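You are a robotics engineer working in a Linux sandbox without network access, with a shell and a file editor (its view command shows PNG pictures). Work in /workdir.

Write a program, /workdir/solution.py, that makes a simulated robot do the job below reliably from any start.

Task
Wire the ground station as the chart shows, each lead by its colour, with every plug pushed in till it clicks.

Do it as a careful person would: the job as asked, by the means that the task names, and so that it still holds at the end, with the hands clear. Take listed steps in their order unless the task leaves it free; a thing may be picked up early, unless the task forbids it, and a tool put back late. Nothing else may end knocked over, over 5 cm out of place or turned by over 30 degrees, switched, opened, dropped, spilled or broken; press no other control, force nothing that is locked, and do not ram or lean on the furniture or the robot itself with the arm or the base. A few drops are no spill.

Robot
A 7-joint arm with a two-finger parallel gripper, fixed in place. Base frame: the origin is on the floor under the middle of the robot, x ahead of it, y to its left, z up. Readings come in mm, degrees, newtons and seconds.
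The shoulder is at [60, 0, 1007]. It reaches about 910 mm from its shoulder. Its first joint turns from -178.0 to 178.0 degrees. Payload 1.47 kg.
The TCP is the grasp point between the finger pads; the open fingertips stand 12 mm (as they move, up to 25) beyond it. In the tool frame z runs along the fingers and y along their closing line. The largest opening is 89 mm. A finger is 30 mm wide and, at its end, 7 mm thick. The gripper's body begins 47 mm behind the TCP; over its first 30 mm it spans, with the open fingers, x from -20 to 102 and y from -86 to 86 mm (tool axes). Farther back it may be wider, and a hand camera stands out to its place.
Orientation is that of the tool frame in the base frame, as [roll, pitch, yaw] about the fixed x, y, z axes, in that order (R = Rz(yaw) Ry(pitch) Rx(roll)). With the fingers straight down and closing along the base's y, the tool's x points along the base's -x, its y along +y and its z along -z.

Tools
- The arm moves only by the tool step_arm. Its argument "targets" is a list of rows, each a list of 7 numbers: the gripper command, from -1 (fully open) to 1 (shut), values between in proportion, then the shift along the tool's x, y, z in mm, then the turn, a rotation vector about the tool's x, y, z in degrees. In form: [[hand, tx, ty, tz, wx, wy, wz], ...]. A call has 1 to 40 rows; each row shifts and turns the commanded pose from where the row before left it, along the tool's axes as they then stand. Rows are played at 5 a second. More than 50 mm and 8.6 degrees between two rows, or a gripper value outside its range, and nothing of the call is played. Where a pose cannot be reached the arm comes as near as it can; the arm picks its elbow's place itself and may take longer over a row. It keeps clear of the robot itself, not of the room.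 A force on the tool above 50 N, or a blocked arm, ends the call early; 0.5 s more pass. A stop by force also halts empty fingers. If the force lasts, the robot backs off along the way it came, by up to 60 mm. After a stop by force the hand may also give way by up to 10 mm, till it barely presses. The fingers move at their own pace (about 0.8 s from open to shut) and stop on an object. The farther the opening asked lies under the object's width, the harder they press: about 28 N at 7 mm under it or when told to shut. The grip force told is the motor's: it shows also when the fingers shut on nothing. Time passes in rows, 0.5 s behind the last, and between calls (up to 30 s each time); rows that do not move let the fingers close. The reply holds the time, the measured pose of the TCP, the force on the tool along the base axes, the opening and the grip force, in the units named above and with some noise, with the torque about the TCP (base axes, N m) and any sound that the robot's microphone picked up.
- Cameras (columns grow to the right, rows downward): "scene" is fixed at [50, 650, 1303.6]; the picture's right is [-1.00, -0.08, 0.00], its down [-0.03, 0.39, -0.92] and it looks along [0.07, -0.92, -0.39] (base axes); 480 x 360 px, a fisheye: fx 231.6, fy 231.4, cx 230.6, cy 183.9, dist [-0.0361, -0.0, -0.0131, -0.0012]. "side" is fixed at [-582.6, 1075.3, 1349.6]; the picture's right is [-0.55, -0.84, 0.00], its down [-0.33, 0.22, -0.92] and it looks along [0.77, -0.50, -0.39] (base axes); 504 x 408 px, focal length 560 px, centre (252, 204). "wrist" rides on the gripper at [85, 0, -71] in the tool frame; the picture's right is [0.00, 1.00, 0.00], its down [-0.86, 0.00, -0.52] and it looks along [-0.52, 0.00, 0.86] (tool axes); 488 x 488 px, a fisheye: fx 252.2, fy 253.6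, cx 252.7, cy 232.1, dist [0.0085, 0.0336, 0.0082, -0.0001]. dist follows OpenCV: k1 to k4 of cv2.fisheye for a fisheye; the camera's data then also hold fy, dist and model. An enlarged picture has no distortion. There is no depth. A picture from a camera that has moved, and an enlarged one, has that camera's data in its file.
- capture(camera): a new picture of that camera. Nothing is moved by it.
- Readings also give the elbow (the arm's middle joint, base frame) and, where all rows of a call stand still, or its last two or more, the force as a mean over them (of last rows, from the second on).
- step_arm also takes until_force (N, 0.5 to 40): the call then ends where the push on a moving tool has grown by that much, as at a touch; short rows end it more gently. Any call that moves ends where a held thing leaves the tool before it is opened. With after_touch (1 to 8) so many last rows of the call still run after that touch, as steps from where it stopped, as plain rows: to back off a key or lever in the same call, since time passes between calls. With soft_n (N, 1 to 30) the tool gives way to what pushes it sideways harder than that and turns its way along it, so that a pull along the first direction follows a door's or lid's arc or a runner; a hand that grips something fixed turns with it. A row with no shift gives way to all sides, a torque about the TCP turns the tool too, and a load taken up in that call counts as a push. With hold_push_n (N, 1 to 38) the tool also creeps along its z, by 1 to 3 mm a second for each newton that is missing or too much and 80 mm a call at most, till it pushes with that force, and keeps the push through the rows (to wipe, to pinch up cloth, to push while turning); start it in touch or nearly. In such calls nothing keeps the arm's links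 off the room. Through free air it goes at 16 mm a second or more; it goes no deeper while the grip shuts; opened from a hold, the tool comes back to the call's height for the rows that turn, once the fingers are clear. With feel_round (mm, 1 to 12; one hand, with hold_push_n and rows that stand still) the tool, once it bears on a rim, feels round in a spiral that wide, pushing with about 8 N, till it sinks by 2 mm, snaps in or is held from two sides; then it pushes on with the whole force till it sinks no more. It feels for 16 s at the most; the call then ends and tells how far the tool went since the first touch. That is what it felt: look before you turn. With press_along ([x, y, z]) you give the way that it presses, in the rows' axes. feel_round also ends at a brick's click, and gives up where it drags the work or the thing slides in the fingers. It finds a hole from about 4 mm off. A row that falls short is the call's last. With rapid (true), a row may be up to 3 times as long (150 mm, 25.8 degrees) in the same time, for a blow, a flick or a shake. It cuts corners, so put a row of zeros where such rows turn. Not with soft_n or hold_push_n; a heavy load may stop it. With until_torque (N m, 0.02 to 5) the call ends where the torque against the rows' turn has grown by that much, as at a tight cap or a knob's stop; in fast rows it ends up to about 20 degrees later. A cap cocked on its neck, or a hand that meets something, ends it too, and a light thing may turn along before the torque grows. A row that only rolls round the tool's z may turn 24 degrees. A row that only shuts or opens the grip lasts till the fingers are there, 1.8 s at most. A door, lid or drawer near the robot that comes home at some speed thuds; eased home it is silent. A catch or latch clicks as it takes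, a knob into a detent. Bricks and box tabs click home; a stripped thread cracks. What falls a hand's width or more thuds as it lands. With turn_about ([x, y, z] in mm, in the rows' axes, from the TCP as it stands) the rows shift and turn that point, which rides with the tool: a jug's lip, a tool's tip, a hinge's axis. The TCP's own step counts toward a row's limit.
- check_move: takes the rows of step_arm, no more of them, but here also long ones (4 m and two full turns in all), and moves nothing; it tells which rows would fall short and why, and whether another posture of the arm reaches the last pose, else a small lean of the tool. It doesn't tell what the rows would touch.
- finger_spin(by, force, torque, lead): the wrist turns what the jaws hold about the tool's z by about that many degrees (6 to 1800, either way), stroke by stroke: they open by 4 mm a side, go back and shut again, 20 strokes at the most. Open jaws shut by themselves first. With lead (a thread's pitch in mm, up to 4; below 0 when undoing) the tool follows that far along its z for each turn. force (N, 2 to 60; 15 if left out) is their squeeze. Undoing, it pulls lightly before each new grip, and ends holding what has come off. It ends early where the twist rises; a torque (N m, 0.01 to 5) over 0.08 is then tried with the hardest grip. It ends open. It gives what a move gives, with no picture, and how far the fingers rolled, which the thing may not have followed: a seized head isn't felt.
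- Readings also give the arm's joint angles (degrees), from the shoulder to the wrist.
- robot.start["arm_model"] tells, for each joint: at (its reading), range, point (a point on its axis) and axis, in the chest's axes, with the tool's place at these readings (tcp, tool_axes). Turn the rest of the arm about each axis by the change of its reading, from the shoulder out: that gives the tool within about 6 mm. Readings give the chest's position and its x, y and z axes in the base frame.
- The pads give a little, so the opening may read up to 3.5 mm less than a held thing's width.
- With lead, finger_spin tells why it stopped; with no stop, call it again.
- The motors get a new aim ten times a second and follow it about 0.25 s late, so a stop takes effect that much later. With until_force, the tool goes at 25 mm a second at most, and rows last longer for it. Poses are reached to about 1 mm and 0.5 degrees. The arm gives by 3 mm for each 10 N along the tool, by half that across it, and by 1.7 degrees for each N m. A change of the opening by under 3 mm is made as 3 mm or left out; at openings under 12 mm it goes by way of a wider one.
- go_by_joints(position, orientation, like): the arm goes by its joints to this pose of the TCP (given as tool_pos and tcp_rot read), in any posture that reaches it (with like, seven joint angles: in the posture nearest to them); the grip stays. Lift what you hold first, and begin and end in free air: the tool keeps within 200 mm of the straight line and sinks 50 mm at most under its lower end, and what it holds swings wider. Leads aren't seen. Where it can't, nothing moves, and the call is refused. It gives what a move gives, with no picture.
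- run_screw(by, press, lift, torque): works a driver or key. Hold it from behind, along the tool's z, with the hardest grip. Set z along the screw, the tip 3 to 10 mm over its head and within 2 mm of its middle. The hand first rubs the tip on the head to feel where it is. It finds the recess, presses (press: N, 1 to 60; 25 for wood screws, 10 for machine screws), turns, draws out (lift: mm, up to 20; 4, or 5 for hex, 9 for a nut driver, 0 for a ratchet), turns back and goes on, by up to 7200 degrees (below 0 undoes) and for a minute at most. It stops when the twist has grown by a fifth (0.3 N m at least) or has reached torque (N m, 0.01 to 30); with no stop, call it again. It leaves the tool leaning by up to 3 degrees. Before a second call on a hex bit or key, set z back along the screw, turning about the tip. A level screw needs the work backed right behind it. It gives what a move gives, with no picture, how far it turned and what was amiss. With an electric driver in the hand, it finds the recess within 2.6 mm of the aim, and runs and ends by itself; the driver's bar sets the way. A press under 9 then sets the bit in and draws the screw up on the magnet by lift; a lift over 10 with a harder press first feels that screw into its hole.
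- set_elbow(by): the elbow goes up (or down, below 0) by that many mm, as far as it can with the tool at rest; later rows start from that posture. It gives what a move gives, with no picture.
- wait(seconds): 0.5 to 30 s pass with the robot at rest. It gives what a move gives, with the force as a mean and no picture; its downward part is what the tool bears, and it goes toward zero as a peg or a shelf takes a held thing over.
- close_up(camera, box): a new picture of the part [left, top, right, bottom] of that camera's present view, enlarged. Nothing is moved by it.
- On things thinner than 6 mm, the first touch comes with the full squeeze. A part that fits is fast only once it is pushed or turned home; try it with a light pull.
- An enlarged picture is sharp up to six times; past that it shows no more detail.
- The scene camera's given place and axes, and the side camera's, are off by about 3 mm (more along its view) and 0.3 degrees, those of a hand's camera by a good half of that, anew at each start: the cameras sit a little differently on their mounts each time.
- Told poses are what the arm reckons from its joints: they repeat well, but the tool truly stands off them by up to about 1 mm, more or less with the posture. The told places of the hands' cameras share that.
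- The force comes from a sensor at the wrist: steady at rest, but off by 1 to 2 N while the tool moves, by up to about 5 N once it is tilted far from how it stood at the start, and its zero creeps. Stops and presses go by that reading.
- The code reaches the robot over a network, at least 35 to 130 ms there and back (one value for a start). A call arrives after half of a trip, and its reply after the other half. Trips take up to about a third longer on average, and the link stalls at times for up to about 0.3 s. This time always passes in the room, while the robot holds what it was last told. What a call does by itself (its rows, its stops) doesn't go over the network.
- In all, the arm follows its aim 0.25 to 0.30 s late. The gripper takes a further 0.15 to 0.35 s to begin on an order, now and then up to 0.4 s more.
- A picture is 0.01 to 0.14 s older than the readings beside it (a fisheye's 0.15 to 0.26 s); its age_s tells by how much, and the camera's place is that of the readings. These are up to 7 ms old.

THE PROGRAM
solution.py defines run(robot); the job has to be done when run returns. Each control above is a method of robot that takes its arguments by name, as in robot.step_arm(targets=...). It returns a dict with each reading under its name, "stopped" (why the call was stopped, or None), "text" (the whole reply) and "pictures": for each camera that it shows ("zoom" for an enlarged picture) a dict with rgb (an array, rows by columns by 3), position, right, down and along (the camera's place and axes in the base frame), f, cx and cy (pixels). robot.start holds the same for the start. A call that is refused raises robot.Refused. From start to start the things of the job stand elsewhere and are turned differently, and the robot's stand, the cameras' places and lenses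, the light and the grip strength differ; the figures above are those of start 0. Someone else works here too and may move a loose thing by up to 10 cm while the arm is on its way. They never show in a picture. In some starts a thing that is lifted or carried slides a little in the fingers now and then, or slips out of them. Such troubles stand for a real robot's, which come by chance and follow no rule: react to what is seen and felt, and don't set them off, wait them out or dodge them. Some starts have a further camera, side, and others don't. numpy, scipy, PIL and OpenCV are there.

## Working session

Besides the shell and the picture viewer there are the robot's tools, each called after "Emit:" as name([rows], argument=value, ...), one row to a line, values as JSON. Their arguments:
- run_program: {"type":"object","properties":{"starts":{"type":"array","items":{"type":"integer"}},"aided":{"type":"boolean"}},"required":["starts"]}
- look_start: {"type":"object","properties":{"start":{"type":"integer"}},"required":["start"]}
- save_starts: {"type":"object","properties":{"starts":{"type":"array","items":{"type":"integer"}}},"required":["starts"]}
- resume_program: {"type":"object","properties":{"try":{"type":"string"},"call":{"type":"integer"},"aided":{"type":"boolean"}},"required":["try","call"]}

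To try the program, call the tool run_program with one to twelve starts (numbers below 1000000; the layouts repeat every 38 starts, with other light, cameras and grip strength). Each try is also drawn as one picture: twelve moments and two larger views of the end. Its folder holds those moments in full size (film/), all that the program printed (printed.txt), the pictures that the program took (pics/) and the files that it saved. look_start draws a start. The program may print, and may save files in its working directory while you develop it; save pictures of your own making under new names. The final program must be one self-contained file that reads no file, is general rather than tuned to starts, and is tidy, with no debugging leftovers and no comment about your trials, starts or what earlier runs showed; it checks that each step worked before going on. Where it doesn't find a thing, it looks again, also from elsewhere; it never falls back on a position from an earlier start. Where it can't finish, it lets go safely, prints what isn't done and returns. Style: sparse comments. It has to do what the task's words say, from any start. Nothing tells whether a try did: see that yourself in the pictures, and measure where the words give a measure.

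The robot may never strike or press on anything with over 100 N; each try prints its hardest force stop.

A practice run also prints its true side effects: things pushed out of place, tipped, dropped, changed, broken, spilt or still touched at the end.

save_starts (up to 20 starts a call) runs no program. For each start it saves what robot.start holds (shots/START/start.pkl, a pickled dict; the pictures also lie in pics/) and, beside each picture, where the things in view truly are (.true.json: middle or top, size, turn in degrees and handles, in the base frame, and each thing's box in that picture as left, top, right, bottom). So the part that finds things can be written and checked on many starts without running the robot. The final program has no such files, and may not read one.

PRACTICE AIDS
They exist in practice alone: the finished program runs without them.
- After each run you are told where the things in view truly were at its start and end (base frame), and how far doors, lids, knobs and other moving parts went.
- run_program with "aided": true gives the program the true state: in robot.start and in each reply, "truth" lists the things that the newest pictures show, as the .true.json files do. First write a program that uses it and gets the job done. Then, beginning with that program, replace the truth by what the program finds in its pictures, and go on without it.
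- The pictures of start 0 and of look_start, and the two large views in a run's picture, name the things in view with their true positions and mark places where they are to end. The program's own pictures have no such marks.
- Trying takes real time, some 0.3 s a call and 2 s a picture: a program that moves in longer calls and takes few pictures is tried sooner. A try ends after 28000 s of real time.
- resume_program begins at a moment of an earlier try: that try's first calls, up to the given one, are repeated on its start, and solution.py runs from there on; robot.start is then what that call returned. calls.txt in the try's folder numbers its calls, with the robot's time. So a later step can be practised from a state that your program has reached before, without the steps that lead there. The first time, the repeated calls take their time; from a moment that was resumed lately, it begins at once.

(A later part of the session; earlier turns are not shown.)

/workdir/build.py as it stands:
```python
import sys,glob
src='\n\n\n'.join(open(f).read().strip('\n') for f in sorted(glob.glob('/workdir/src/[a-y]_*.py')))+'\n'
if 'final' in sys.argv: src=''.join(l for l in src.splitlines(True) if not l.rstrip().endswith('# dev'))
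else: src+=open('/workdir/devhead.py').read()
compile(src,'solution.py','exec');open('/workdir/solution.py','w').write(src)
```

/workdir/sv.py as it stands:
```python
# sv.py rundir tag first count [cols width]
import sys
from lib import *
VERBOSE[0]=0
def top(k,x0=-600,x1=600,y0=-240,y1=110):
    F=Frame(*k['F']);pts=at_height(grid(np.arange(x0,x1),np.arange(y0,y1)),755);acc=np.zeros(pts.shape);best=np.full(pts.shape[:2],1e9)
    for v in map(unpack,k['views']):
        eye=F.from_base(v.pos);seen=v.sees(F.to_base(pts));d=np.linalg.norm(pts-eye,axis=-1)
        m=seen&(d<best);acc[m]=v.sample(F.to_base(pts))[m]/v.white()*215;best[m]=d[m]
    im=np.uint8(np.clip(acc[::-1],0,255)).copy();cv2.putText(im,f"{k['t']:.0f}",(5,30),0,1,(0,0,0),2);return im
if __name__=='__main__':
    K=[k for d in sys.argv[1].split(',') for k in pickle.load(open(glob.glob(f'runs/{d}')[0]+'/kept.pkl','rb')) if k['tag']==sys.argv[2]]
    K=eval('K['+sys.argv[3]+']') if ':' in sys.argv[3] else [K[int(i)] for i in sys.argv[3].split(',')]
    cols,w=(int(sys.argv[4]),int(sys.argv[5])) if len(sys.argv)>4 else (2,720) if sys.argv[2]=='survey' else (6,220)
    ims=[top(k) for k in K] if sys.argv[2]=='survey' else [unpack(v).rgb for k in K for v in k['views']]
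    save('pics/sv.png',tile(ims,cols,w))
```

```bash
cd /workdir && d=$(ls -d runs/*_start187 | tail -1); echo $d; cut -c1-230 $d/log.txt | grep -v -E '^rings|^  plug'; python3 sv.py $(basename $d) survey -2: 1 1100
```

```text
runs/028_start187
locate 0.57 [558.1, 308.1, 0.0] -41.0
frame [558.2, 313.6, 0.1] -41.35 shoulder [-166.8, -564.5, 1006.9]
  edge [-166.0, -7.0] 0.24
fit yellow [42.4, -70.2, 756.5, 342.2, -0.0] 0.05
took yellow [38.2, -68.8, 776.7, 522.2, 0.0, 0.0] 4.8 12.9 [0.0, 0.1, 0.2]
drag 16 [-504.8, -150.2] [-498.5, -145.8, 787.9] [7.4, 4.4, -1.3] 31 12.9 None
drag 17 [-514.8, -149.9] [-507.1, -143.6, 787.7] [8.6, 5.1, -1.6] 30 12.9 None
drag 18 [-524.8, -149.6] [-515.3, -143.6, 787.3] [10.2, 5.9, -1.8] 30 12.9 None
drag 19 [-534.8, -149.3] [-525.6, -142.6, 787.0] [9.7, 5.5, -1.7] 29 12.9 None
drag 20 [-544.8, -149.0] [-535.1, -141.4, 786.2] [11.1, 6.0, -1.9] 28 12.9 None
drag 21 [-554.8, -148.7] [-541.7, -139.5, 785.6] [14.3, 7.5, -2.3] 28 12.9 None
  edge [-168.0, -6.5] 0.24
fit yellow [-369.6, 61.2, 756.6, 162.4, 0.0] 0.05
took yellow [-365.4, 59.9, 776.7, 162.4, 0.0, 0.0] 4.8 13.3 [0.0, 0.1, -0.1]
drag 1 [-341.0, -4.7, 763.6] [1.8, 2.0, -1.1] 2.9 48 13.3 None
drag 2 [-342.0, -10.6, 763.3] [3.6, 3.8, -1.8] 5.5 47 13.3 None
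drag 3 [-343.0, -16.0, 763.2] [5.2, 5.6, -2.6] 8.0 47 13.3 None
drag 4 [-343.5, -21.1, 763.4] [7.1, 7.4, -3.2] 10.8 46 13.3 None
drag 5 [-344.7, -26.6, 763.3] [8.3, 8.6, -3.8] 12.6 46 13.3 None
drag 6 [-345.6, -33.5, 763.0] [9.5, 9.7, -4.1] 14.2 45 13.3 None
drag 7 [-346.9, -39.2, 762.7] [10.1, 10.5, -3.9] 15.1 46 13.3 None
drag 8 [-347.6, -45.5, 763.4] [11.0, 11.7, -4.4] 16.7 47 13.3 None
drag 9 [-347.3, -50.9, 763.6] [12.6, 13.8, -4.5] 19.2 48 12.9 None
drag 10 [-348.8, -58.7, 763.5] [12.8, 12.9, -4.0] 18.6 45 12.9 None
drag 11 [-349.7, -63.9, 763.8] [14.4, 14.4, -4.2] 20.8 45 12.9 None
drag 12 [-351.1, -69.9, 763.6] [16.8, 14.4, -4.0] 22.5 41 13.3 None
drag 13 [-353.2, -75.3, 763.7] [18.3, 15.5, -3.4] 24.2 40 13.3 None
drag 14 [-355.1, -79.5, 764.6] [20.0, 18.2, -4.0] 27.3 42 13.3 None
  edge [-164.0, -6.5] 0.24
end {} 224.7
```

View /workdir/pics/sv.png

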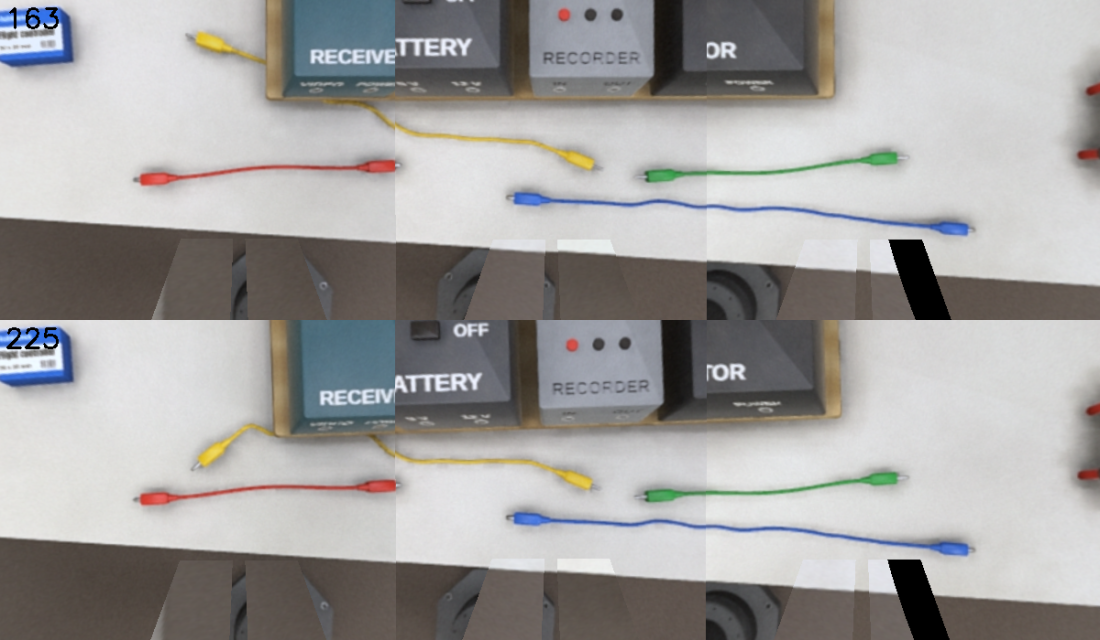

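```bash
cd /workdir && cp drill.py drill_028.py && python3 build.py final && md5sum solution.py final_v1.py && wc -l src/*.py solution.py && cat src/j_job.py
```

```text
8c6482a5278093d99fb3c62be287a5e7  solution.py
8c6482a5278093d99fb3c62be287a5e7  final_v1.py
   124 src/a_geom.py
    54 src/b_station.py
   182 src/c_arm.py
    89 src/d_calib.py
   186 src/e_leads.py
    63 src/f_fit.py
    30 src/g_chart.py
    82 src/h_grasp.py
   182 src/i_plan.py
   401 src/j_job.py
  1368 solution.py
  2761 total


TRAVEL_Z = 885.0
CARRY_Z = 815.0
PLUG_WIDTHS = (11.5, 15.5)
LEAD_WIDTHS = (1.5, 19.0)


class Job:
    def __init__(self, robot):
        self.arm = Arm(robot)
        self.chart, self.wired = None, {}
        self.tried = {colour: [] for colour in COLOURS}
        self.calibrated, self.doubtful = False, None
        self.held, self.resting_place = None, None

    def empty_sockets(self):
        return [socket for socket in range(8) if socket not in self.wired]

    def search_room(self):
        """Yields rough frames of the station: from where the hand is, then from further places."""
        arm = self.arm
        views = [arm.look()]
        offset = arm.measured()[0] - SHOULDER
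        for swing in (None, 0, -45, 45):
            if swing is not None:
                arm.frame = Frame([*SHOULDER[:2], 0.0], heading(offset) + swing - 90)
                if not arm.upright([0, 380, 1150, 90, 0, -20]):
                    continue
                views = views[1 if swing == 0 else 0:] + [arm.look()]
            frame, score = locate_station(views)
            note("locate", round(score, 2), frame and frame.origin, frame and frame.yaw)  # dev
            if score > 0.22:
                yield frame

    def align_by_sockets(self):
        """Refines the frame by the empty sockets. The first time this also tells how the camera sits on the hand."""
        arm, sockets = self.arm, self.empty_sockets()
        views = [arm.look_from(x, -130, 965, yaw) for x, yaw in ((30, 15), (280, 15), (-30, 165), (-290, 165))]
        if self.calibrated:
            slack, needed = [50, 50, 1.0, 10] + [0.01] * 6, 3
        else:
            arm.offset = np.mean([view.told_offset for view in views], 0)
            slack, needed = [50, 50, 1.0, 10] + [2.5] * 3 + [0.3] * 3, 5
        frame, mount, seen = fit_station(views, snap_to_rings(views, arm.frame), sockets, arm.mount, arm.offset, slack)
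        if len(seen) >= needed:
            arm.frame, arm.mount, self.calibrated = frame, mount, True
        return len(seen) >= needed

    def align_by_plugs(self):
        """Refines the frame by the plugs that are in, and returns the sockets of those that stand in line."""
        offsets = {socket: self.sight_plug(colour, socket) for socket, colour in sorted(self.wired.items())}
        sockets = [socket for socket in offsets if offsets[socket] is not None]
        if len(sockets) < 3:
            return []
        frame, (across, deep) = self.arm.frame, np.transpose([offsets[socket] for socket in sockets])
        slope, depth = siegelslopes(deep, SOCKET_X[sockets])
        self.arm.frame = Frame(frame.to_base([np.median(across), depth, 0.0]), frame.yaw + np.degrees(slope))
        note("aligned", np.median(across), depth, np.degrees(slope), depth + slope * SOCKET_X[sockets] - deep)  # dev
        return [socket for socket, gap in zip(sockets, depth + slope * SOCKET_X[sockets] - deep) if gap < 3]

    def overlook(self):
        self.arm.travel(self.arm.camera_pose(0, -50, 1130, 90, 0, -20))

    def find_station(self):
        arm, last_known = self.arm, self.arm.frame
        if self.calibrated:
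            self.overlook()
        try:
            for rough in self.search_room():
                arm.frame = rough
                arm.upright(arm.camera_pose(0, -50, 1130, 90))
                arm.fingers(OPENING)
                if self.align_by_plugs() if len(self.wired) > 3 else self.align_by_sockets():
                    note("frame", arm.frame.origin, arm.frame.yaw, "shoulder", arm.shoulder())  # dev
                    return
            raise Trouble("the station was not found")
        except Trouble:
            arm.frame = last_known
            raise

    def study_chart(self):
        arm = self.arm
        sides = (1, -1) if arm.shoulder()[0] > -75 else (-1, 1)
        for y, z in ((-20, 1130), (60, 1180)):
            for side in sides:
                arm.go(arm.camera_pose(-75 + 90 * side, y, z, 90 - 90 * side, 35 * side), rest=2)
                self.chart = (read_chart(arm.look_closely(chart_plane(20)[2:-2, 5:-7]), arm.frame)
                              or read_chart(arm.look(), arm.frame))
                if self.chart:
                    return
        raise Trouble("the chart could not be read")

    def view_socket(self, socket, other_side=False):
        """Goes to where the camera looks at the socket from the front and above."""
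        arm, x = self.arm, SOCKET_X[socket]
        side = 1 if (arm.outward([x, -120]) < 90) != other_side else -1
        arm.travel(arm.camera_pose(x + 50 * side, -120, 956, 90 - 75 * side))

    def sight_socket(self, socket):
        """Corrects the frame by the socket and its neighbours; tells whether the station had kept its place."""
        arm, last_known = self.arm, self.arm.frame
        sockets = [near for near in self.empty_sockets() if abs(SOCKET_X[near] - SOCKET_X[socket]) < 110]

        def kept_place(frame):
            return np.abs(last_known.from_base(frame.to_base(socket_points())) - socket_points()).max() < 5

        for other_side in (False, True):
            self.view_socket(socket, other_side)
            frame, _, seen = fit_station([arm.look()], arm.frame, sockets, arm.mount, arm.offset,
                                         [20, 20, 0.01, 0.5] + [0.01] * 6)
            if socket in seen and kept_place(frame):
                arm.frame = frame
                return True
        self.find_station()
        return kept_place(arm.frame)

    def sight_plug(self, colour, socket):
        """How far a plug at that socket is from home, along and into the panels; None where there is none."""
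        arm, middle = self.arm, np.array([SOCKET_X[socket], -PLUG_HALF, SOCKET_Z])
        for other_side in (False, True):
            self.view_socket(socket, other_side)
            view = arm.look_closely(middle + at_height(grid([-35, 35], [-45, 15]), 0))
            fit, misfit = fit_plug([view], arm.frame, colour, [*middle, 90, 0], [10, 10, 0.1, 1, 0.2])
            note("check", socket, fit - [*middle, 90, 0], round(misfit, 2))  # dev
            keep("inspect", [view], self)  # dev
            if misfit < 0.25:
                return fit[:2] - middle[:2]
        return None

    def survey(self, further=False):
        arm, views = self.arm, []
        y, z = (-120, 1100) if further else (-80, 1040)
        for x in sorted((-340, 0, 340), key=lambda x: x * -np.sign(arm.pose()[0])):
            poses = [arm.camera_pose(x, y, z, 90, 0, pitch) for pitch in (-20, -10, 0)]
            arm.travel(next((pose for pose in poses if arm.stretch(pose) > 290), poses[-1]))
            views.append(arm.look())
        keep("survey", views, self)  # dev
        return Bench(views, arm.frame, self.wired)

    def loose_plugs(self, bench):
        plugs = {}
        for colour, sockets in self.chart.items():
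            taken = [socket for socket in sockets if socket in self.wired]
            found = bench.plugs(colour)[:2 - len(taken)] if len(taken) < 2 else []
            plugs[colour] = bench.cord_end(colour, taken[0]) if len(taken) == 1 and not found else found
        return plugs

    def choose(self, bench, steps, plugs):
        """The next step, and its plug's grasp; None in place of that where the plug has to be moved first."""
        options = []
        for step in steps:
            tried = self.tried[step.colour]
            grasp = grasp_plug(self.arm, bench, step.colour, *step.plug[:2]) if step.plug.seen else None
            effort = 0.0 if grasp and grasp.firm else 0.7 if grasp else 1.2
            cost = burden(step, self.chart[step.colour], plugs) + effort + 4.0 * (len(tried) // 8)
            in_vain = sum(np.linalg.norm(place - step.plug.middle) < 12 for place, _ in tried)
            note("  option", step.colour, step.socket, round(cost, 1), grasp and (grasp.firm, grasp.roll, grasp.pitch, round(grasp.depth, 1)))  # dev
            options.append((cost, step, grasp if effort == 0 and in_vain % 3 < 2 else None))
        if not options:
            raise Trouble("no loose plug is in sight")
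        return min(options, key=lambda option: option[0])[1:]

    def best_shift(self, bench, plugs, step, shun=None):
        return Shifter(self.arm, bench, self.chart, step, plugs, self.tried[step.colour], shun).best_shift()

    def shift_before(self, bench, steps, plugs, step):
        """A shift that frees a plug which this step would shut in, or None."""
        short = is_short(self.chart[step.colour])
        for other in steps:
            if other is step or not other.first or is_short(self.chart[other.colour]):
                continue
            cramped = lasting_room(chain_of(other.plug)[:3], other, self.chart, not short).min() < 6
            if cramped and len(self.tried[other.colour]) < (2 if short else 5):
                shift = self.best_shift(bench, plugs, other)
                if shift and (shift.score > 0 or not short):
                    return shift
        return None

    def shift_for(self, bench, steps, plugs, step):
        """A shift that frees the step's plug: of its own lead, else of one that lies by it."""
        shifts = [self.best_shift(bench, plugs, step)]
        if not shifts[0] or shifts[0].score < -20:
            shifts += [self.best_shift(bench, plugs, other, step.plug) for other in steps if other is not step
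                       and np.linalg.norm(chain_of(other.plug) - step.plug.middle, axis=1).min() < 28]
        if not any(shifts):
            self.tried[step.colour] += [(step.plug.middle, step.plug.middle)] * 2
            raise Trouble(f"there is no getting at the {step.colour} lead")
        return max(filter(None, shifts), key=lambda shift: shift.score)

    def examine(self, bench, colour, plug, facing):
        """Looks closely at a plug from above, and returns its grasp or None."""
        arm = self.arm
        arm.travel(arm.camera_pose(*(plug.middle - 10 * unit(facing)), TRAVEL_Z + 71, facing))
        view = arm.look_closely(at_height(plug.middle + grid([-45, 45], [-45, 45]), PLUG_Z))
        fit, misfit = fit_plug([view], arm.frame, colour, [*plug.middle, PLUG_Z, plug.yaw, 0], [10, 10, 0.3, 10, 0.5])
        note("fit", colour, fit, round(misfit, 2))  # dev
        keep("examine", [view], self)  # dev
        if misfit > 0.25:
            raise Trouble(f"the {colour} plug is not where it was seen")
        near = Bench([view], arm.frame, self.wired, bench.edge, *(fit[:2, None].round() + np.arange(-45.0, 46.0)))
        return grasp_plug(arm, near, colour, fit[:2], fit[3])

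    def take(self, colour, grasp, widths):
        arm, above = self.arm, grasp.taking(80)
        arm.fingers(OPENING)
        arm.travel(np.array([*above[:2], max(above[2], TRAVEL_Z), *above[3:]]))
        arm.go(above)
        stopped = arm.move(grasp.taking(12), grasp.taking(), pace=4, until_force=5, rest=2)
        if stopped and np.linalg.norm(arm.pose()[:3] - grasp.taking()[:3]) > 2.0:
            raise Trouble(f"the fingers met something beside the {colour} lead")
        arm.fingers(0)
        note("took", colour, grasp.taking(), round(grasp.depth, 1), arm.width(), arm.force())  # dev
        if not widths[0] < arm.width() < widths[1]:
            raise Trouble(f"the fingers shut on {arm.width():.0f} mm instead of the {colour} lead")
        self.held, self.resting_place = grasp, (grasp.point[:2], grasp.yaw, grasp.roll)

    def lay_down(self, place, yaw, roll=0.0):
        arm, grasp = self.arm, self.held
        height = max(grasp.held_point(arm.pose())[2], grasp.point[2] + SHIFT_LIFT)
        arm.go(grasp.pose(at_height(place, height), yaw, roll), pace=15, until_force=10)
        arm.move(grasp.pose(at_height(place, grasp.point[2] + 1), yaw, roll), pace=4, until_force=4)
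        self.let_go()

    def let_go(self):
        arm, self.held = self.arm, None
        arm.fingers(max(OPENING, arm.width() + 4) if arm.grip == 1.0 else OPENING)
        pose = arm.pose()
        if pose[2] < TRAVEL_Z - 5:
            along = tool_axes(*pose[3:])[:, 2]
            arm.go([*(pose[:3] + along * (TRAVEL_Z - pose[2]) / along[2] - [0, 3, 0]), *pose[3:]], pace=20)

    def withdraw(self):
        """Puts down what the fingers hold and brings the hand up."""
        try:
            if self.held and self.arm.holds():
                self.lay_down(*self.resting_place)
        except Trouble as trouble:
            print(trouble)
        try:
            self.let_go()
        except Trouble as trouble:
            print(trouble)

    def move_lead(self, bench, shift):
        _, step, grasp, plug, place, yaw = shift
        colour = step.colour
        self.tried[colour].append((step.plug.middle, grasp.point[:2]))
        note("shift", colour, "plug" if plug else "cord", round(shift.score, 1), grasp.point, place, yaw - grasp.yaw)  # dev
        keep("foreseen", [], self, chain=FORESEEN[id(place)][0], before=FORESEEN[id(place)][1], point=grasp.point, place=place, colour=colour, turn=yaw - grasp.yaw)  # dev
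        if plug:
            grasp = self.examine(bench, colour, plug, grasp.yaw)
            if not grasp:
                raise Trouble(f"there is no getting at the {colour} plug")
            yaw += 180 * round((grasp.yaw - shift.grasp.yaw) / 180)
        self.take(colour, grasp, LEAD_WIDTHS)
        self.arm.go(grasp.taking(SHIFT_LIFT), pace=10)
        self.lay_down(place, yaw)

    def carry(self, step):
        """Brings the held plug before its socket."""
        arm, grasp, x = self.arm, self.held, SOCKET_X[step.socket]
        lifted = grasp.taking((CARRY_Z - grasp.point[2]) / np.cos(np.radians(np.hypot(grasp.roll, grasp.pitch))))
        path = [lifted]
        if step.first:
            stage = np.array([x + (56 * step.side if is_short(self.chart[step.colour]) else 0), LANE_Y])
            if step.side * (stage[0] - grasp.point[0]) > 0:
                path.append(grasp.pose(at_height(stage, CARRY_Z), 90 - 90 * step.side))
                self.resting_place = (stage, 90 - 90 * step.side)
        arm.go(*path, grasp.pose([x, -56, CARRY_Z], 90), pace=20, until_force=12)
        arm.go(grasp.pose([x, -42, SOCKET_Z], 90), pace=5, until_force=8, rest=3)
        note("carried", arm.width(), arm.force())  # dev
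        if not PLUG_WIDTHS[0] < arm.width() < PLUG_WIDTHS[1]:
            raise Trouble(f"the {step.colour} plug slipped in the fingers")

    def push_home(self, socket, ahead):
        """Pushes the held plug in from that far before home, rocking it and giving way sideways, till it clicks."""
        arm, grasp = self.arm, self.held
        home = np.array([SOCKET_X[socket], -PLUG_HALF - GRIP_BEHIND, SOCKET_Z])
        zero, drift, flex, push, felt, arm.sounds = arm.force(), np.zeros(3), 0.0, 0.0, False, ""
        rocking = np.array([[0, 0, 0, 0, 0, 2], [0, 0, 0, 2, 0, 0], [0, 0, 0, 0, 0, -2], [0, 0, 0, -2, 0, 0]])
        while ahead < 20 and push < 26 and "snap" not in arm.sounds:
            pose = grasp.pose(home + drift + [0, ahead, 0.25 * flex], 90, nod=-0.18 * flex)
            stopped = arm.move(*(pose + rocking if push > 3.5 else []), pose, pace=3, rest=2)
            force, offset = arm.force() - zero, grasp.held_point(arm.pose()) - home
            push = -force[1]
            note(" push", ahead, offset, force, arm.sounds)  # dev
            if stopped or offset[1] > 4:
                break
            if felt and push > 12 and offset[1] < -8:
                break
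            if not felt and push > 7 and offset[1] < 0.28 * push - 10.5:
                arm.play([[1.0] + [0.0] * 6] * 10, hold_push_n=9, feel_round=5,
                         press_along=tool_axes(*pose[3:])[1].tolist())
                arm.aim, felt = arm.measured(), True
                offset = grasp.held_point(arm.pose()) - home
                note(" felt", offset, arm.force() - zero, arm.state["stopped"])  # dev
                drift, ahead, flex = offset * [1, 0, 1], offset[1], 0.0
                continue
            drift += [0.25, 0.0, 0.15] * force * (push > 2)
            ahead += 2
            flex = max(ahead - offset[1] - 1, 0) * (push > 2)
        arm.move(grasp.pose(home + drift + [0, min(offset[1], 1.0) - 0.5, 0], 90), pace=3)
        return "snap" in arm.sounds

    def plug_in(self, colour, socket, gap=15.0):
        """Pushes the held plug home and lets go. One that neither clicks nor holds is drawn back."""
        arm, grasp, self.doubtful = self.arm, self.held, (colour, socket)
        if not self.push_home(socket, -gap):
            point = grasp.held_point(arm.pose())
            held_back = arm.move(grasp.pose([point[0], -45, point[2]], 90), pace=3, until_force=15)
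            if not (held_back and arm.holds() and point[1] > -PLUG_HALF - GRIP_BEHIND - 3):
                arm.go(grasp.pose([point[0], -50, CARRY_Z], 90), pace=10)
                raise Trouble(f"the {colour} plug did not click into socket {socket + 1}")
        self.wired[socket], self.doubtful, self.tried[colour] = colour, None, []
        self.let_go()

    def next_step(self, further):
        bench = self.survey(further)
        plugs = self.loose_plugs(bench)
        steps = [next_for(colour, self.chart[colour], plugs[colour], self.wired) for colour in plugs if plugs[colour]]
        step, grasp = self.choose(bench, steps, plugs)
        note("step", step.colour, step.socket, self.arm.state["time_s"], self.arm.state["joint angles"])  # dev
        shift = self.shift_before(bench, steps, plugs, step) if step.first else None
        if shift or not grasp:
            self.move_lead(bench, shift or self.shift_for(bench, steps, plugs, step))
            return
        self.tried[step.colour].append((step.plug.middle, grasp.point[:2]))
        if not self.sight_socket(step.socket):
            raise Trouble("the station has moved")
        grasp = self.examine(bench, step.colour, step.plug, grasp.yaw)
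        if grasp and grasp.firm:
            self.take(step.colour, grasp, PLUG_WIDTHS)
            self.carry(step)
            self.plug_in(step.colour, step.socket)
        else:
            if grasp:
                self.tried[step.colour].pop()
            self.move_lead(bench, self.shift_for(bench, steps, plugs, step))

    def check(self, colour, socket):
        """Tells whether a plug that has clicked is still home. One that sticks halfway is pushed in again."""
        offset = self.sight_plug(colour, socket)
        there = offset is not None and abs(offset[0]) < 5
        if there and offset[1] > -4.5 and socket in self.wired:
            return True
        self.wired.pop(socket, None)
        if there:
            x, y = SOCKET_X[socket], offset[1] - PLUG_HALF - GRIP_BEHIND
            grasp = Grasp(np.array([x, y, SOCKET_Z]), 90)
            self.take(colour, grasp, PLUG_WIDTHS)
            grasp.point, self.resting_place = np.array([x, y, PLUG_Z]), ([x, LANE_Y], 90)
            self.plug_in(colour, socket, -offset[1])
        return False

    def all_home(self):
        in_line = self.align_by_plugs()
        if len(in_line) < 5:
            self.find_station()
        others = [socket for socket in range(8) if socket not in in_line]
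        return all(self.check(self.wired[socket], socket) for socket in others)

    def work(self):
        troubles = 0
        for _ in range(45):
            try:
                if not self.calibrated or troubles % 4 == 3:
                    self.find_station()
                if not self.chart:
                    self.study_chart()
                doubtful, self.doubtful = self.doubtful, None
                if doubtful:
                    self.check(*doubtful)
                if self.empty_sockets():
                    self.next_step(troubles % 3 == 2)
                elif self.all_home():
                    self.overlook()
                    return
                troubles = 0
            except Trouble as trouble:
                print(trouble)
                note("TROUBLE", trouble)  # dev
                self.withdraw()
                troubles += 1
                if troubles > 11:
                    break
        raise Trouble("giving up")


def run(robot):
    job = Job(robot)
    try:
        job.work()
        print("All eight plugs have clicked home.")
    except (Trouble, robot.Refused) as trouble:
        print(trouble)
        job.withdraw()
        empty = [socket + 1 for socket in job.empty_sockets()]
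        print("Not done:", f"sockets {empty}, counted from the left" if empty else "the last look at the plugs")
    finally:  # dev
        dump(job)  # dev
```

```bash
cd /workdir && cat drill.py && cat src/e_leads.py
```

```text
def run(robot):
    job=Job(robot);arm=job.arm
    try:
        job.find_station();job.chart={'red':[1,2],'yellow':[0,4],'green':[5,6],'blue':[3,7]}
        bench=job.survey();plug=max(bench.plugs('yellow'),key=lambda p:p.middle[0])
        g=job.examine(bench,'yellow',plug,plug.yaw)
        grasp=Grasp(g.point,g.yaw+180)
        job.take('yellow',grasp,PLUG_WIDTHS)
        Z=790
        E=plug.cord[-1];r=np.linalg.norm(grasp.point[:2]-E);a0=wrap(g.yaw)
        arc=[grasp.pose(at_height(E+(r-25)*unit(a),Z),a+180) for a in np.linspace(a0,-135,8)]
        arm.go(*arc,pace=20,until_force=10,rest=3)
        zero=arm.force();p=E+(r-25)*unit(-135)
        for k in range(1,34):
            p=p+[-10,0.3]
            st=arm.move(grasp.pose(at_height(p,Z),45-0.65*k),pace=5,until_force=15,rest=2)
            f=arm.force()-zero
            if k>15: note('drag',k,p,grasp.held_point(arm.pose()),f,round(heading(f)),arm.width(),st and st[:70])
            if np.linalg.norm(f)>15 or not arm.holds(): break
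        arm.go(*arc[::-1],pace=20,until_force=10)
        job.lay_down(grasp.point[:2],grasp.yaw)
        bench=job.survey()
        plug=Plug(np.array([-373.,65.]),162.,None,True)
        grasp=job.examine(bench,'yellow',plug,162.)
        job.take('yellow',grasp,PLUG_WIDTHS)
        E=np.array([-310,43,764.])
        def at(r,az): return grasp.pose(E+at_height(r*unit(az),0),az)
        arm.go(at(55,170),at(52,205),at(50,235),pace=8,until_force=12,rest=3)
        zero=arm.force()
        for k in range(1,20):
            st=arm.move(at(50+7*k,235+min(k,10)),pace=4,until_force=15,rest=2)
            f=arm.force()-zero
            note('drag',k,grasp.held_point(arm.pose()),f,round(np.linalg.norm(f),1),round(heading(f)),arm.width(),st and st[:70])
            if np.linalg.norm(f)>26 or not arm.holds(): break
        job.lay_down([-360,-30],220)
        job.survey()
    except Trouble as t: print(t);job.withdraw()
    finally: dump(job)


COLOURS = {"red": (0.96, 0.39, 0.36), "yellow": (1.07, 0.94, 0.32),
           "green": (0.36, 0.78, 0.43), "blue": (0.35, 0.54, 0.99)}
PLUG_Z = TABLE + 6.5
PLUG_HALF = 14.5
CORD_Z = TABLE + 2.0
MAP_X, MAP_Y = np.arange(-700.0, 701.0), np.arange(-330.0, 201.0)

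Plug = namedtuple("Plug", "middle yaw cord seen")


def shares(colours):
    """For each lead, how much of its colour is in these values, which are relative to the bench's white."""
    chroma = colours - colours.mean(-1, keepdims=True)
    strength = np.linalg.norm(chroma, axis=-1) + 1e-6
    result = {}
    for name, colour in COLOURS.items():
        tint = np.float32(colour) - np.float32(colour).mean()
        along = chroma @ tint / np.linalg.norm(tint)
        result[name] = np.float32(along / np.linalg.norm(tint) * ramp(along / strength, 0.87, 0.95))
    return result


def behind_station(eye, points):
    """Which points of the station frame are hidden from the eye by the units or their board."""
    hidden = np.zeros(points.shape[:-1], bool)
    for half, top in ((BOARD_HALF + 3, TABLE + 16), (BOARD_HALF - 13, 845)):
        for z in np.linspace(TABLE, top, 5):
            at = points + (eye - points) * np.maximum((z - points[..., 2:]) / (eye[2] - points[..., 2:]), 0)
            hidden |= (np.abs(at[..., 0]) < half) & (at[..., 1] > -1.5)
    return hidden


def thick(mask, width):
    disc = cv2.getStructuringElement(cv2.MORPH_ELLIPSE, (width, width))
    return cv2.morphologyEx(np.uint8(mask), cv2.MORPH_OPEN, disc) > 0


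def clearance(mask):
    """How far each cell lies outside the mask; below zero inside it."""
    outer, inner = (np.minimum(cv2.distanceTransform(np.uint8(part), cv2.DIST_L2, 5), 200) for part in (~mask, mask))
    return outer - inner


def from_board(points):
    return np.hypot(np.maximum(np.abs(points[..., 0]) - BOARD_HALF, 0), np.minimum(points[..., 1], 0))


def paint(views, frame, points):
    """The colours at these points of the station frame, each from the nearest view; black where none sees it."""
    colours, nearest = np.zeros(points.shape, np.float32), np.full(points.shape[:2], np.inf)
    for view in views:
        eye = frame.from_base(view.pos)
        distance = np.linalg.norm(points - eye, axis=-1)
        use = view.sees(frame.to_base(points)) & ~behind_station(eye, points) & (distance < nearest)
        colours[use], nearest[use] = view.sample(frame.to_base(points))[use] / view.white(), distance[use]
    return colours


class Bench:
    """The bench as the views show it: maps in the station frame, a millimetre to a cell.

    share has the leads as they appear on the bench's plane; lies allows for the wired ones hanging higher."""

    def __init__(self, views, frame, wired, edge=None, xs=MAP_X, ys=MAP_Y):
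        self.cells, self.wired = grid(xs, ys), wired
        colours = paint(views, frame, at_height(self.cells, TABLE + 5))
        self.light, self.share = colours.max(-1), shares(colours)
        self.edge = edge or self.front_edge()
        self.inside = np.float32(self.cells[..., 1] - self.edge[0] - self.edge[1] * self.cells[..., 0])
        off_board = from_board(self.cells) > 8
        solid = thick((self.light > 0) & (self.light < 0.38), 9) & (self.inside > 8) & off_board
        self.lies, self.tops = {}, {"solid": np.float32(solid * (TABLE + 40))}
        for colour in COLOURS:
            height = self.cord_height(colour, self.cells)
            self.lies[colour] = self.share[colour].copy()
            for part in ndimage.find_objects(np.uint8(height > TABLE + 5)):
                points = np.dstack([self.cells[part], np.maximum(height[part], TABLE + 5)])
                self.lies[colour][part] = shares(paint(views, frame, points))[colour]
            there = (self.lies[colour] > 0.3) & off_board
            self.tops[colour] = np.float32(there * (height + 2 + 9 * thick(there, 9)))

    def read(self, layer, xy, order=1):
        xy = np.asarray(xy, float) - self.cells[0, 0]
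        return ndimage.map_coordinates(layer, [xy[..., 1], xy[..., 0]], order=order)

    def others(self, colour):
        return np.max([value for name, value in self.share.items() if name != colour], 0)

    def sockets_of(self, colour):
        return [socket for socket in self.wired if self.wired[socket] == colour]

    def cord_height(self, colour, points):
        """A cord leaves its socket level and sags to the bench."""
        height = np.full(points.shape[:-1], CORD_Z)
        for socket in self.sockets_of(colour):
            height = np.maximum(height, SOCKET_Z - np.sum((points - [SOCKET_X[socket], 0]) ** 2, -1) / 830)
        return height

    def front_edge(self):
        """Offset and slope of the line where the bench ends."""
        xs = np.arange(-480, 481, 12.0)
        lines = grid(np.arange(-300, -90, 2.0), np.arange(-0.3, 0.3, 0.005)).reshape(-1, 2)
        on_line = np.stack(np.broadcast_arrays(xs, lines[:, :1] + lines[:, 1:] * xs), -1)
        step = self.read(self.light, on_line + [0, 4]) - self.read(self.light, on_line - [0, 4])
        score = (np.clip(step, -0.25, 0.25) * (self.read(self.light, on_line - [0, 6], 0) > 0)).mean(1)
        note("  edge", lines[score.argmax()] * [1, 100], score.max())  # dev
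        if score.max() < 0.07:
            raise Trouble("the edge of the bench was not found")
        return tuple(lines[score.argmax()])

    def follow(self, colour, start, direction):
        """Points of a cord, 5 mm apart, from the start onwards; it may pass under other leads."""
        own = np.minimum(self.lies[colour], 0.8)
        trail = cv2.GaussianBlur(np.maximum(own, 0.35 * np.minimum(self.others(colour), 0.8)), (0, 0), 1.2)
        turns, ahead = np.arange(-36, 37, 3.0), np.array([5.0, 9.0, 13.0, 18.0])
        path, last_seen = [np.asarray(start, float)], 0
        while len(path) < 110 and len(path) - last_seen < 12:
            rays = path[-1] + unit(direction + turns).T[:, None] * ahead[:, None]
            best = (self.read(trail, rays).mean(1) - 0.002 * np.abs(turns)).argmax()
            direction += turns[best]
            path.append(rays[best, 0])
            if self.read(own, path[-1:])[0] > 0.25:
                last_seen = len(path)
        return np.array(path[:max(last_seen, 1)])

    def to_socket(self, colour, cord):
        """The cord, led on to its socket if its other end is wired."""
        for socket in self.sockets_of(colour):
            boot = np.array([SOCKET_X[socket], -42.0])
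            cord = np.vstack([cord[:np.linalg.norm(cord - boot, axis=1).argmin() + 1], boot, boot * [1, 0]])
        return cord

    def plugs(self, colour):
        """The loose plugs of that colour, the plainest first."""
        own = np.minimum(self.share[colour] / 0.7, 1)
        covered = np.maximum(own, 0.6 * (self.others(colour) > 0.25))
        smooth = cv2.GaussianBlur(own, (0, 0), 4.0) * (clearance(thick(own > 0.4, 27)) > 8)
        rows, columns = np.nonzero((smooth > 0.5) & (smooth >= cv2.dilate(smooth, np.ones((15, 15)))))
        body, boot = grid(np.arange(-12, 13, 3), [-4, 0, 4]), grid([-19, -23, -27, -32], [0])
        flanks, front = grid(np.arange(-12, 13, 4), [-10.5, 10.5]), grid([19, 22], [-4, 0, 4])
        neck = grid([-22, -27], [-7, 7])

        def best(middles, yaws):
            axes = np.stack([unit(yaws).T, unit(yaws + 90).T], 1)

            def mean(layer, part):
                return self.read(layer, middles[:, None, None] + part.reshape(-1, 2) @ axes).mean(-1)

            score = (0.75 * mean(covered, body) + 0.25 * mean(covered, boot) - 0.6 * mean(own, flanks)
                     - 0.3 * mean(own, front) - 0.3 * mean(own, neck))
            i, j = np.unravel_index(score.argmax(), score.shape)
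            return score[i, j], middles[i], yaws[j]

        found = []
        for middle in self.cells[rows, columns][np.argsort(-smooth[rows, columns])[:25]]:
            _, middle, yaw = best(middle + grid(*[np.arange(-10, 11, 2.5)] * 2).reshape(-1, 2), np.arange(0, 360, 10.0))
            near = middle + grid(*[np.arange(-2, 2.1, 1)] * 2).reshape(-1, 2)
            found.append(best(near, yaw + np.arange(-8, 9, 2.0)))
        plugs = []
        seated = [(SOCKET_X[socket], -12) for socket in self.sockets_of(colour)]
        for score, middle, yaw in sorted(found, key=lambda place: -place[0]):
            if score < 0.68 or any(np.linalg.norm(middle - at) < 30 for at in seated + [p.middle for p in plugs]):
                continue
            cord = self.follow(colour, middle - 20 * unit(yaw), yaw + 180)
            note("  plug", colour, round(float(score), 2), middle, wrap(yaw), len(cord) * 5, cord[-1])  # dev
            if np.linalg.norm(cord - middle, axis=1).max() > 90:
                plugs.append(Plug(middle, yaw, self.to_socket(colour, cord), True))
        return plugs

    def cord_end(self, colour, socket):
        """Where the unseen plug of a half wired lead should be, as a list of one or none."""
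        cord = max((self.follow(colour, [SOCKET_X[socket] + x, -35], -90) for x in (-8, 0, 8)), key=len)
        if len(cord) < 9:
            return []
        yaw = heading(cord[-1] - cord[-4])
        return [Plug(cord[-1] + 20 * unit(yaw), yaw, self.to_socket(colour, cord[::-1]), False)]

    def round_about(self, colour, point, yaw):
        """The tops of whatever else lies round a point of a lead that runs that way."""
        offsets = grid(*[np.arange(-32, 33)] * 2).reshape(-1, 2)
        aside = np.abs(offsets @ unit(yaw + 90)) > 13
        tops = np.max([self.read(top, point + offsets, 0) * (aside | (name != colour))
                       for name, top in self.tops.items()], 0)
        return np.column_stack([point + offsets, tops])[tops > 0]
```

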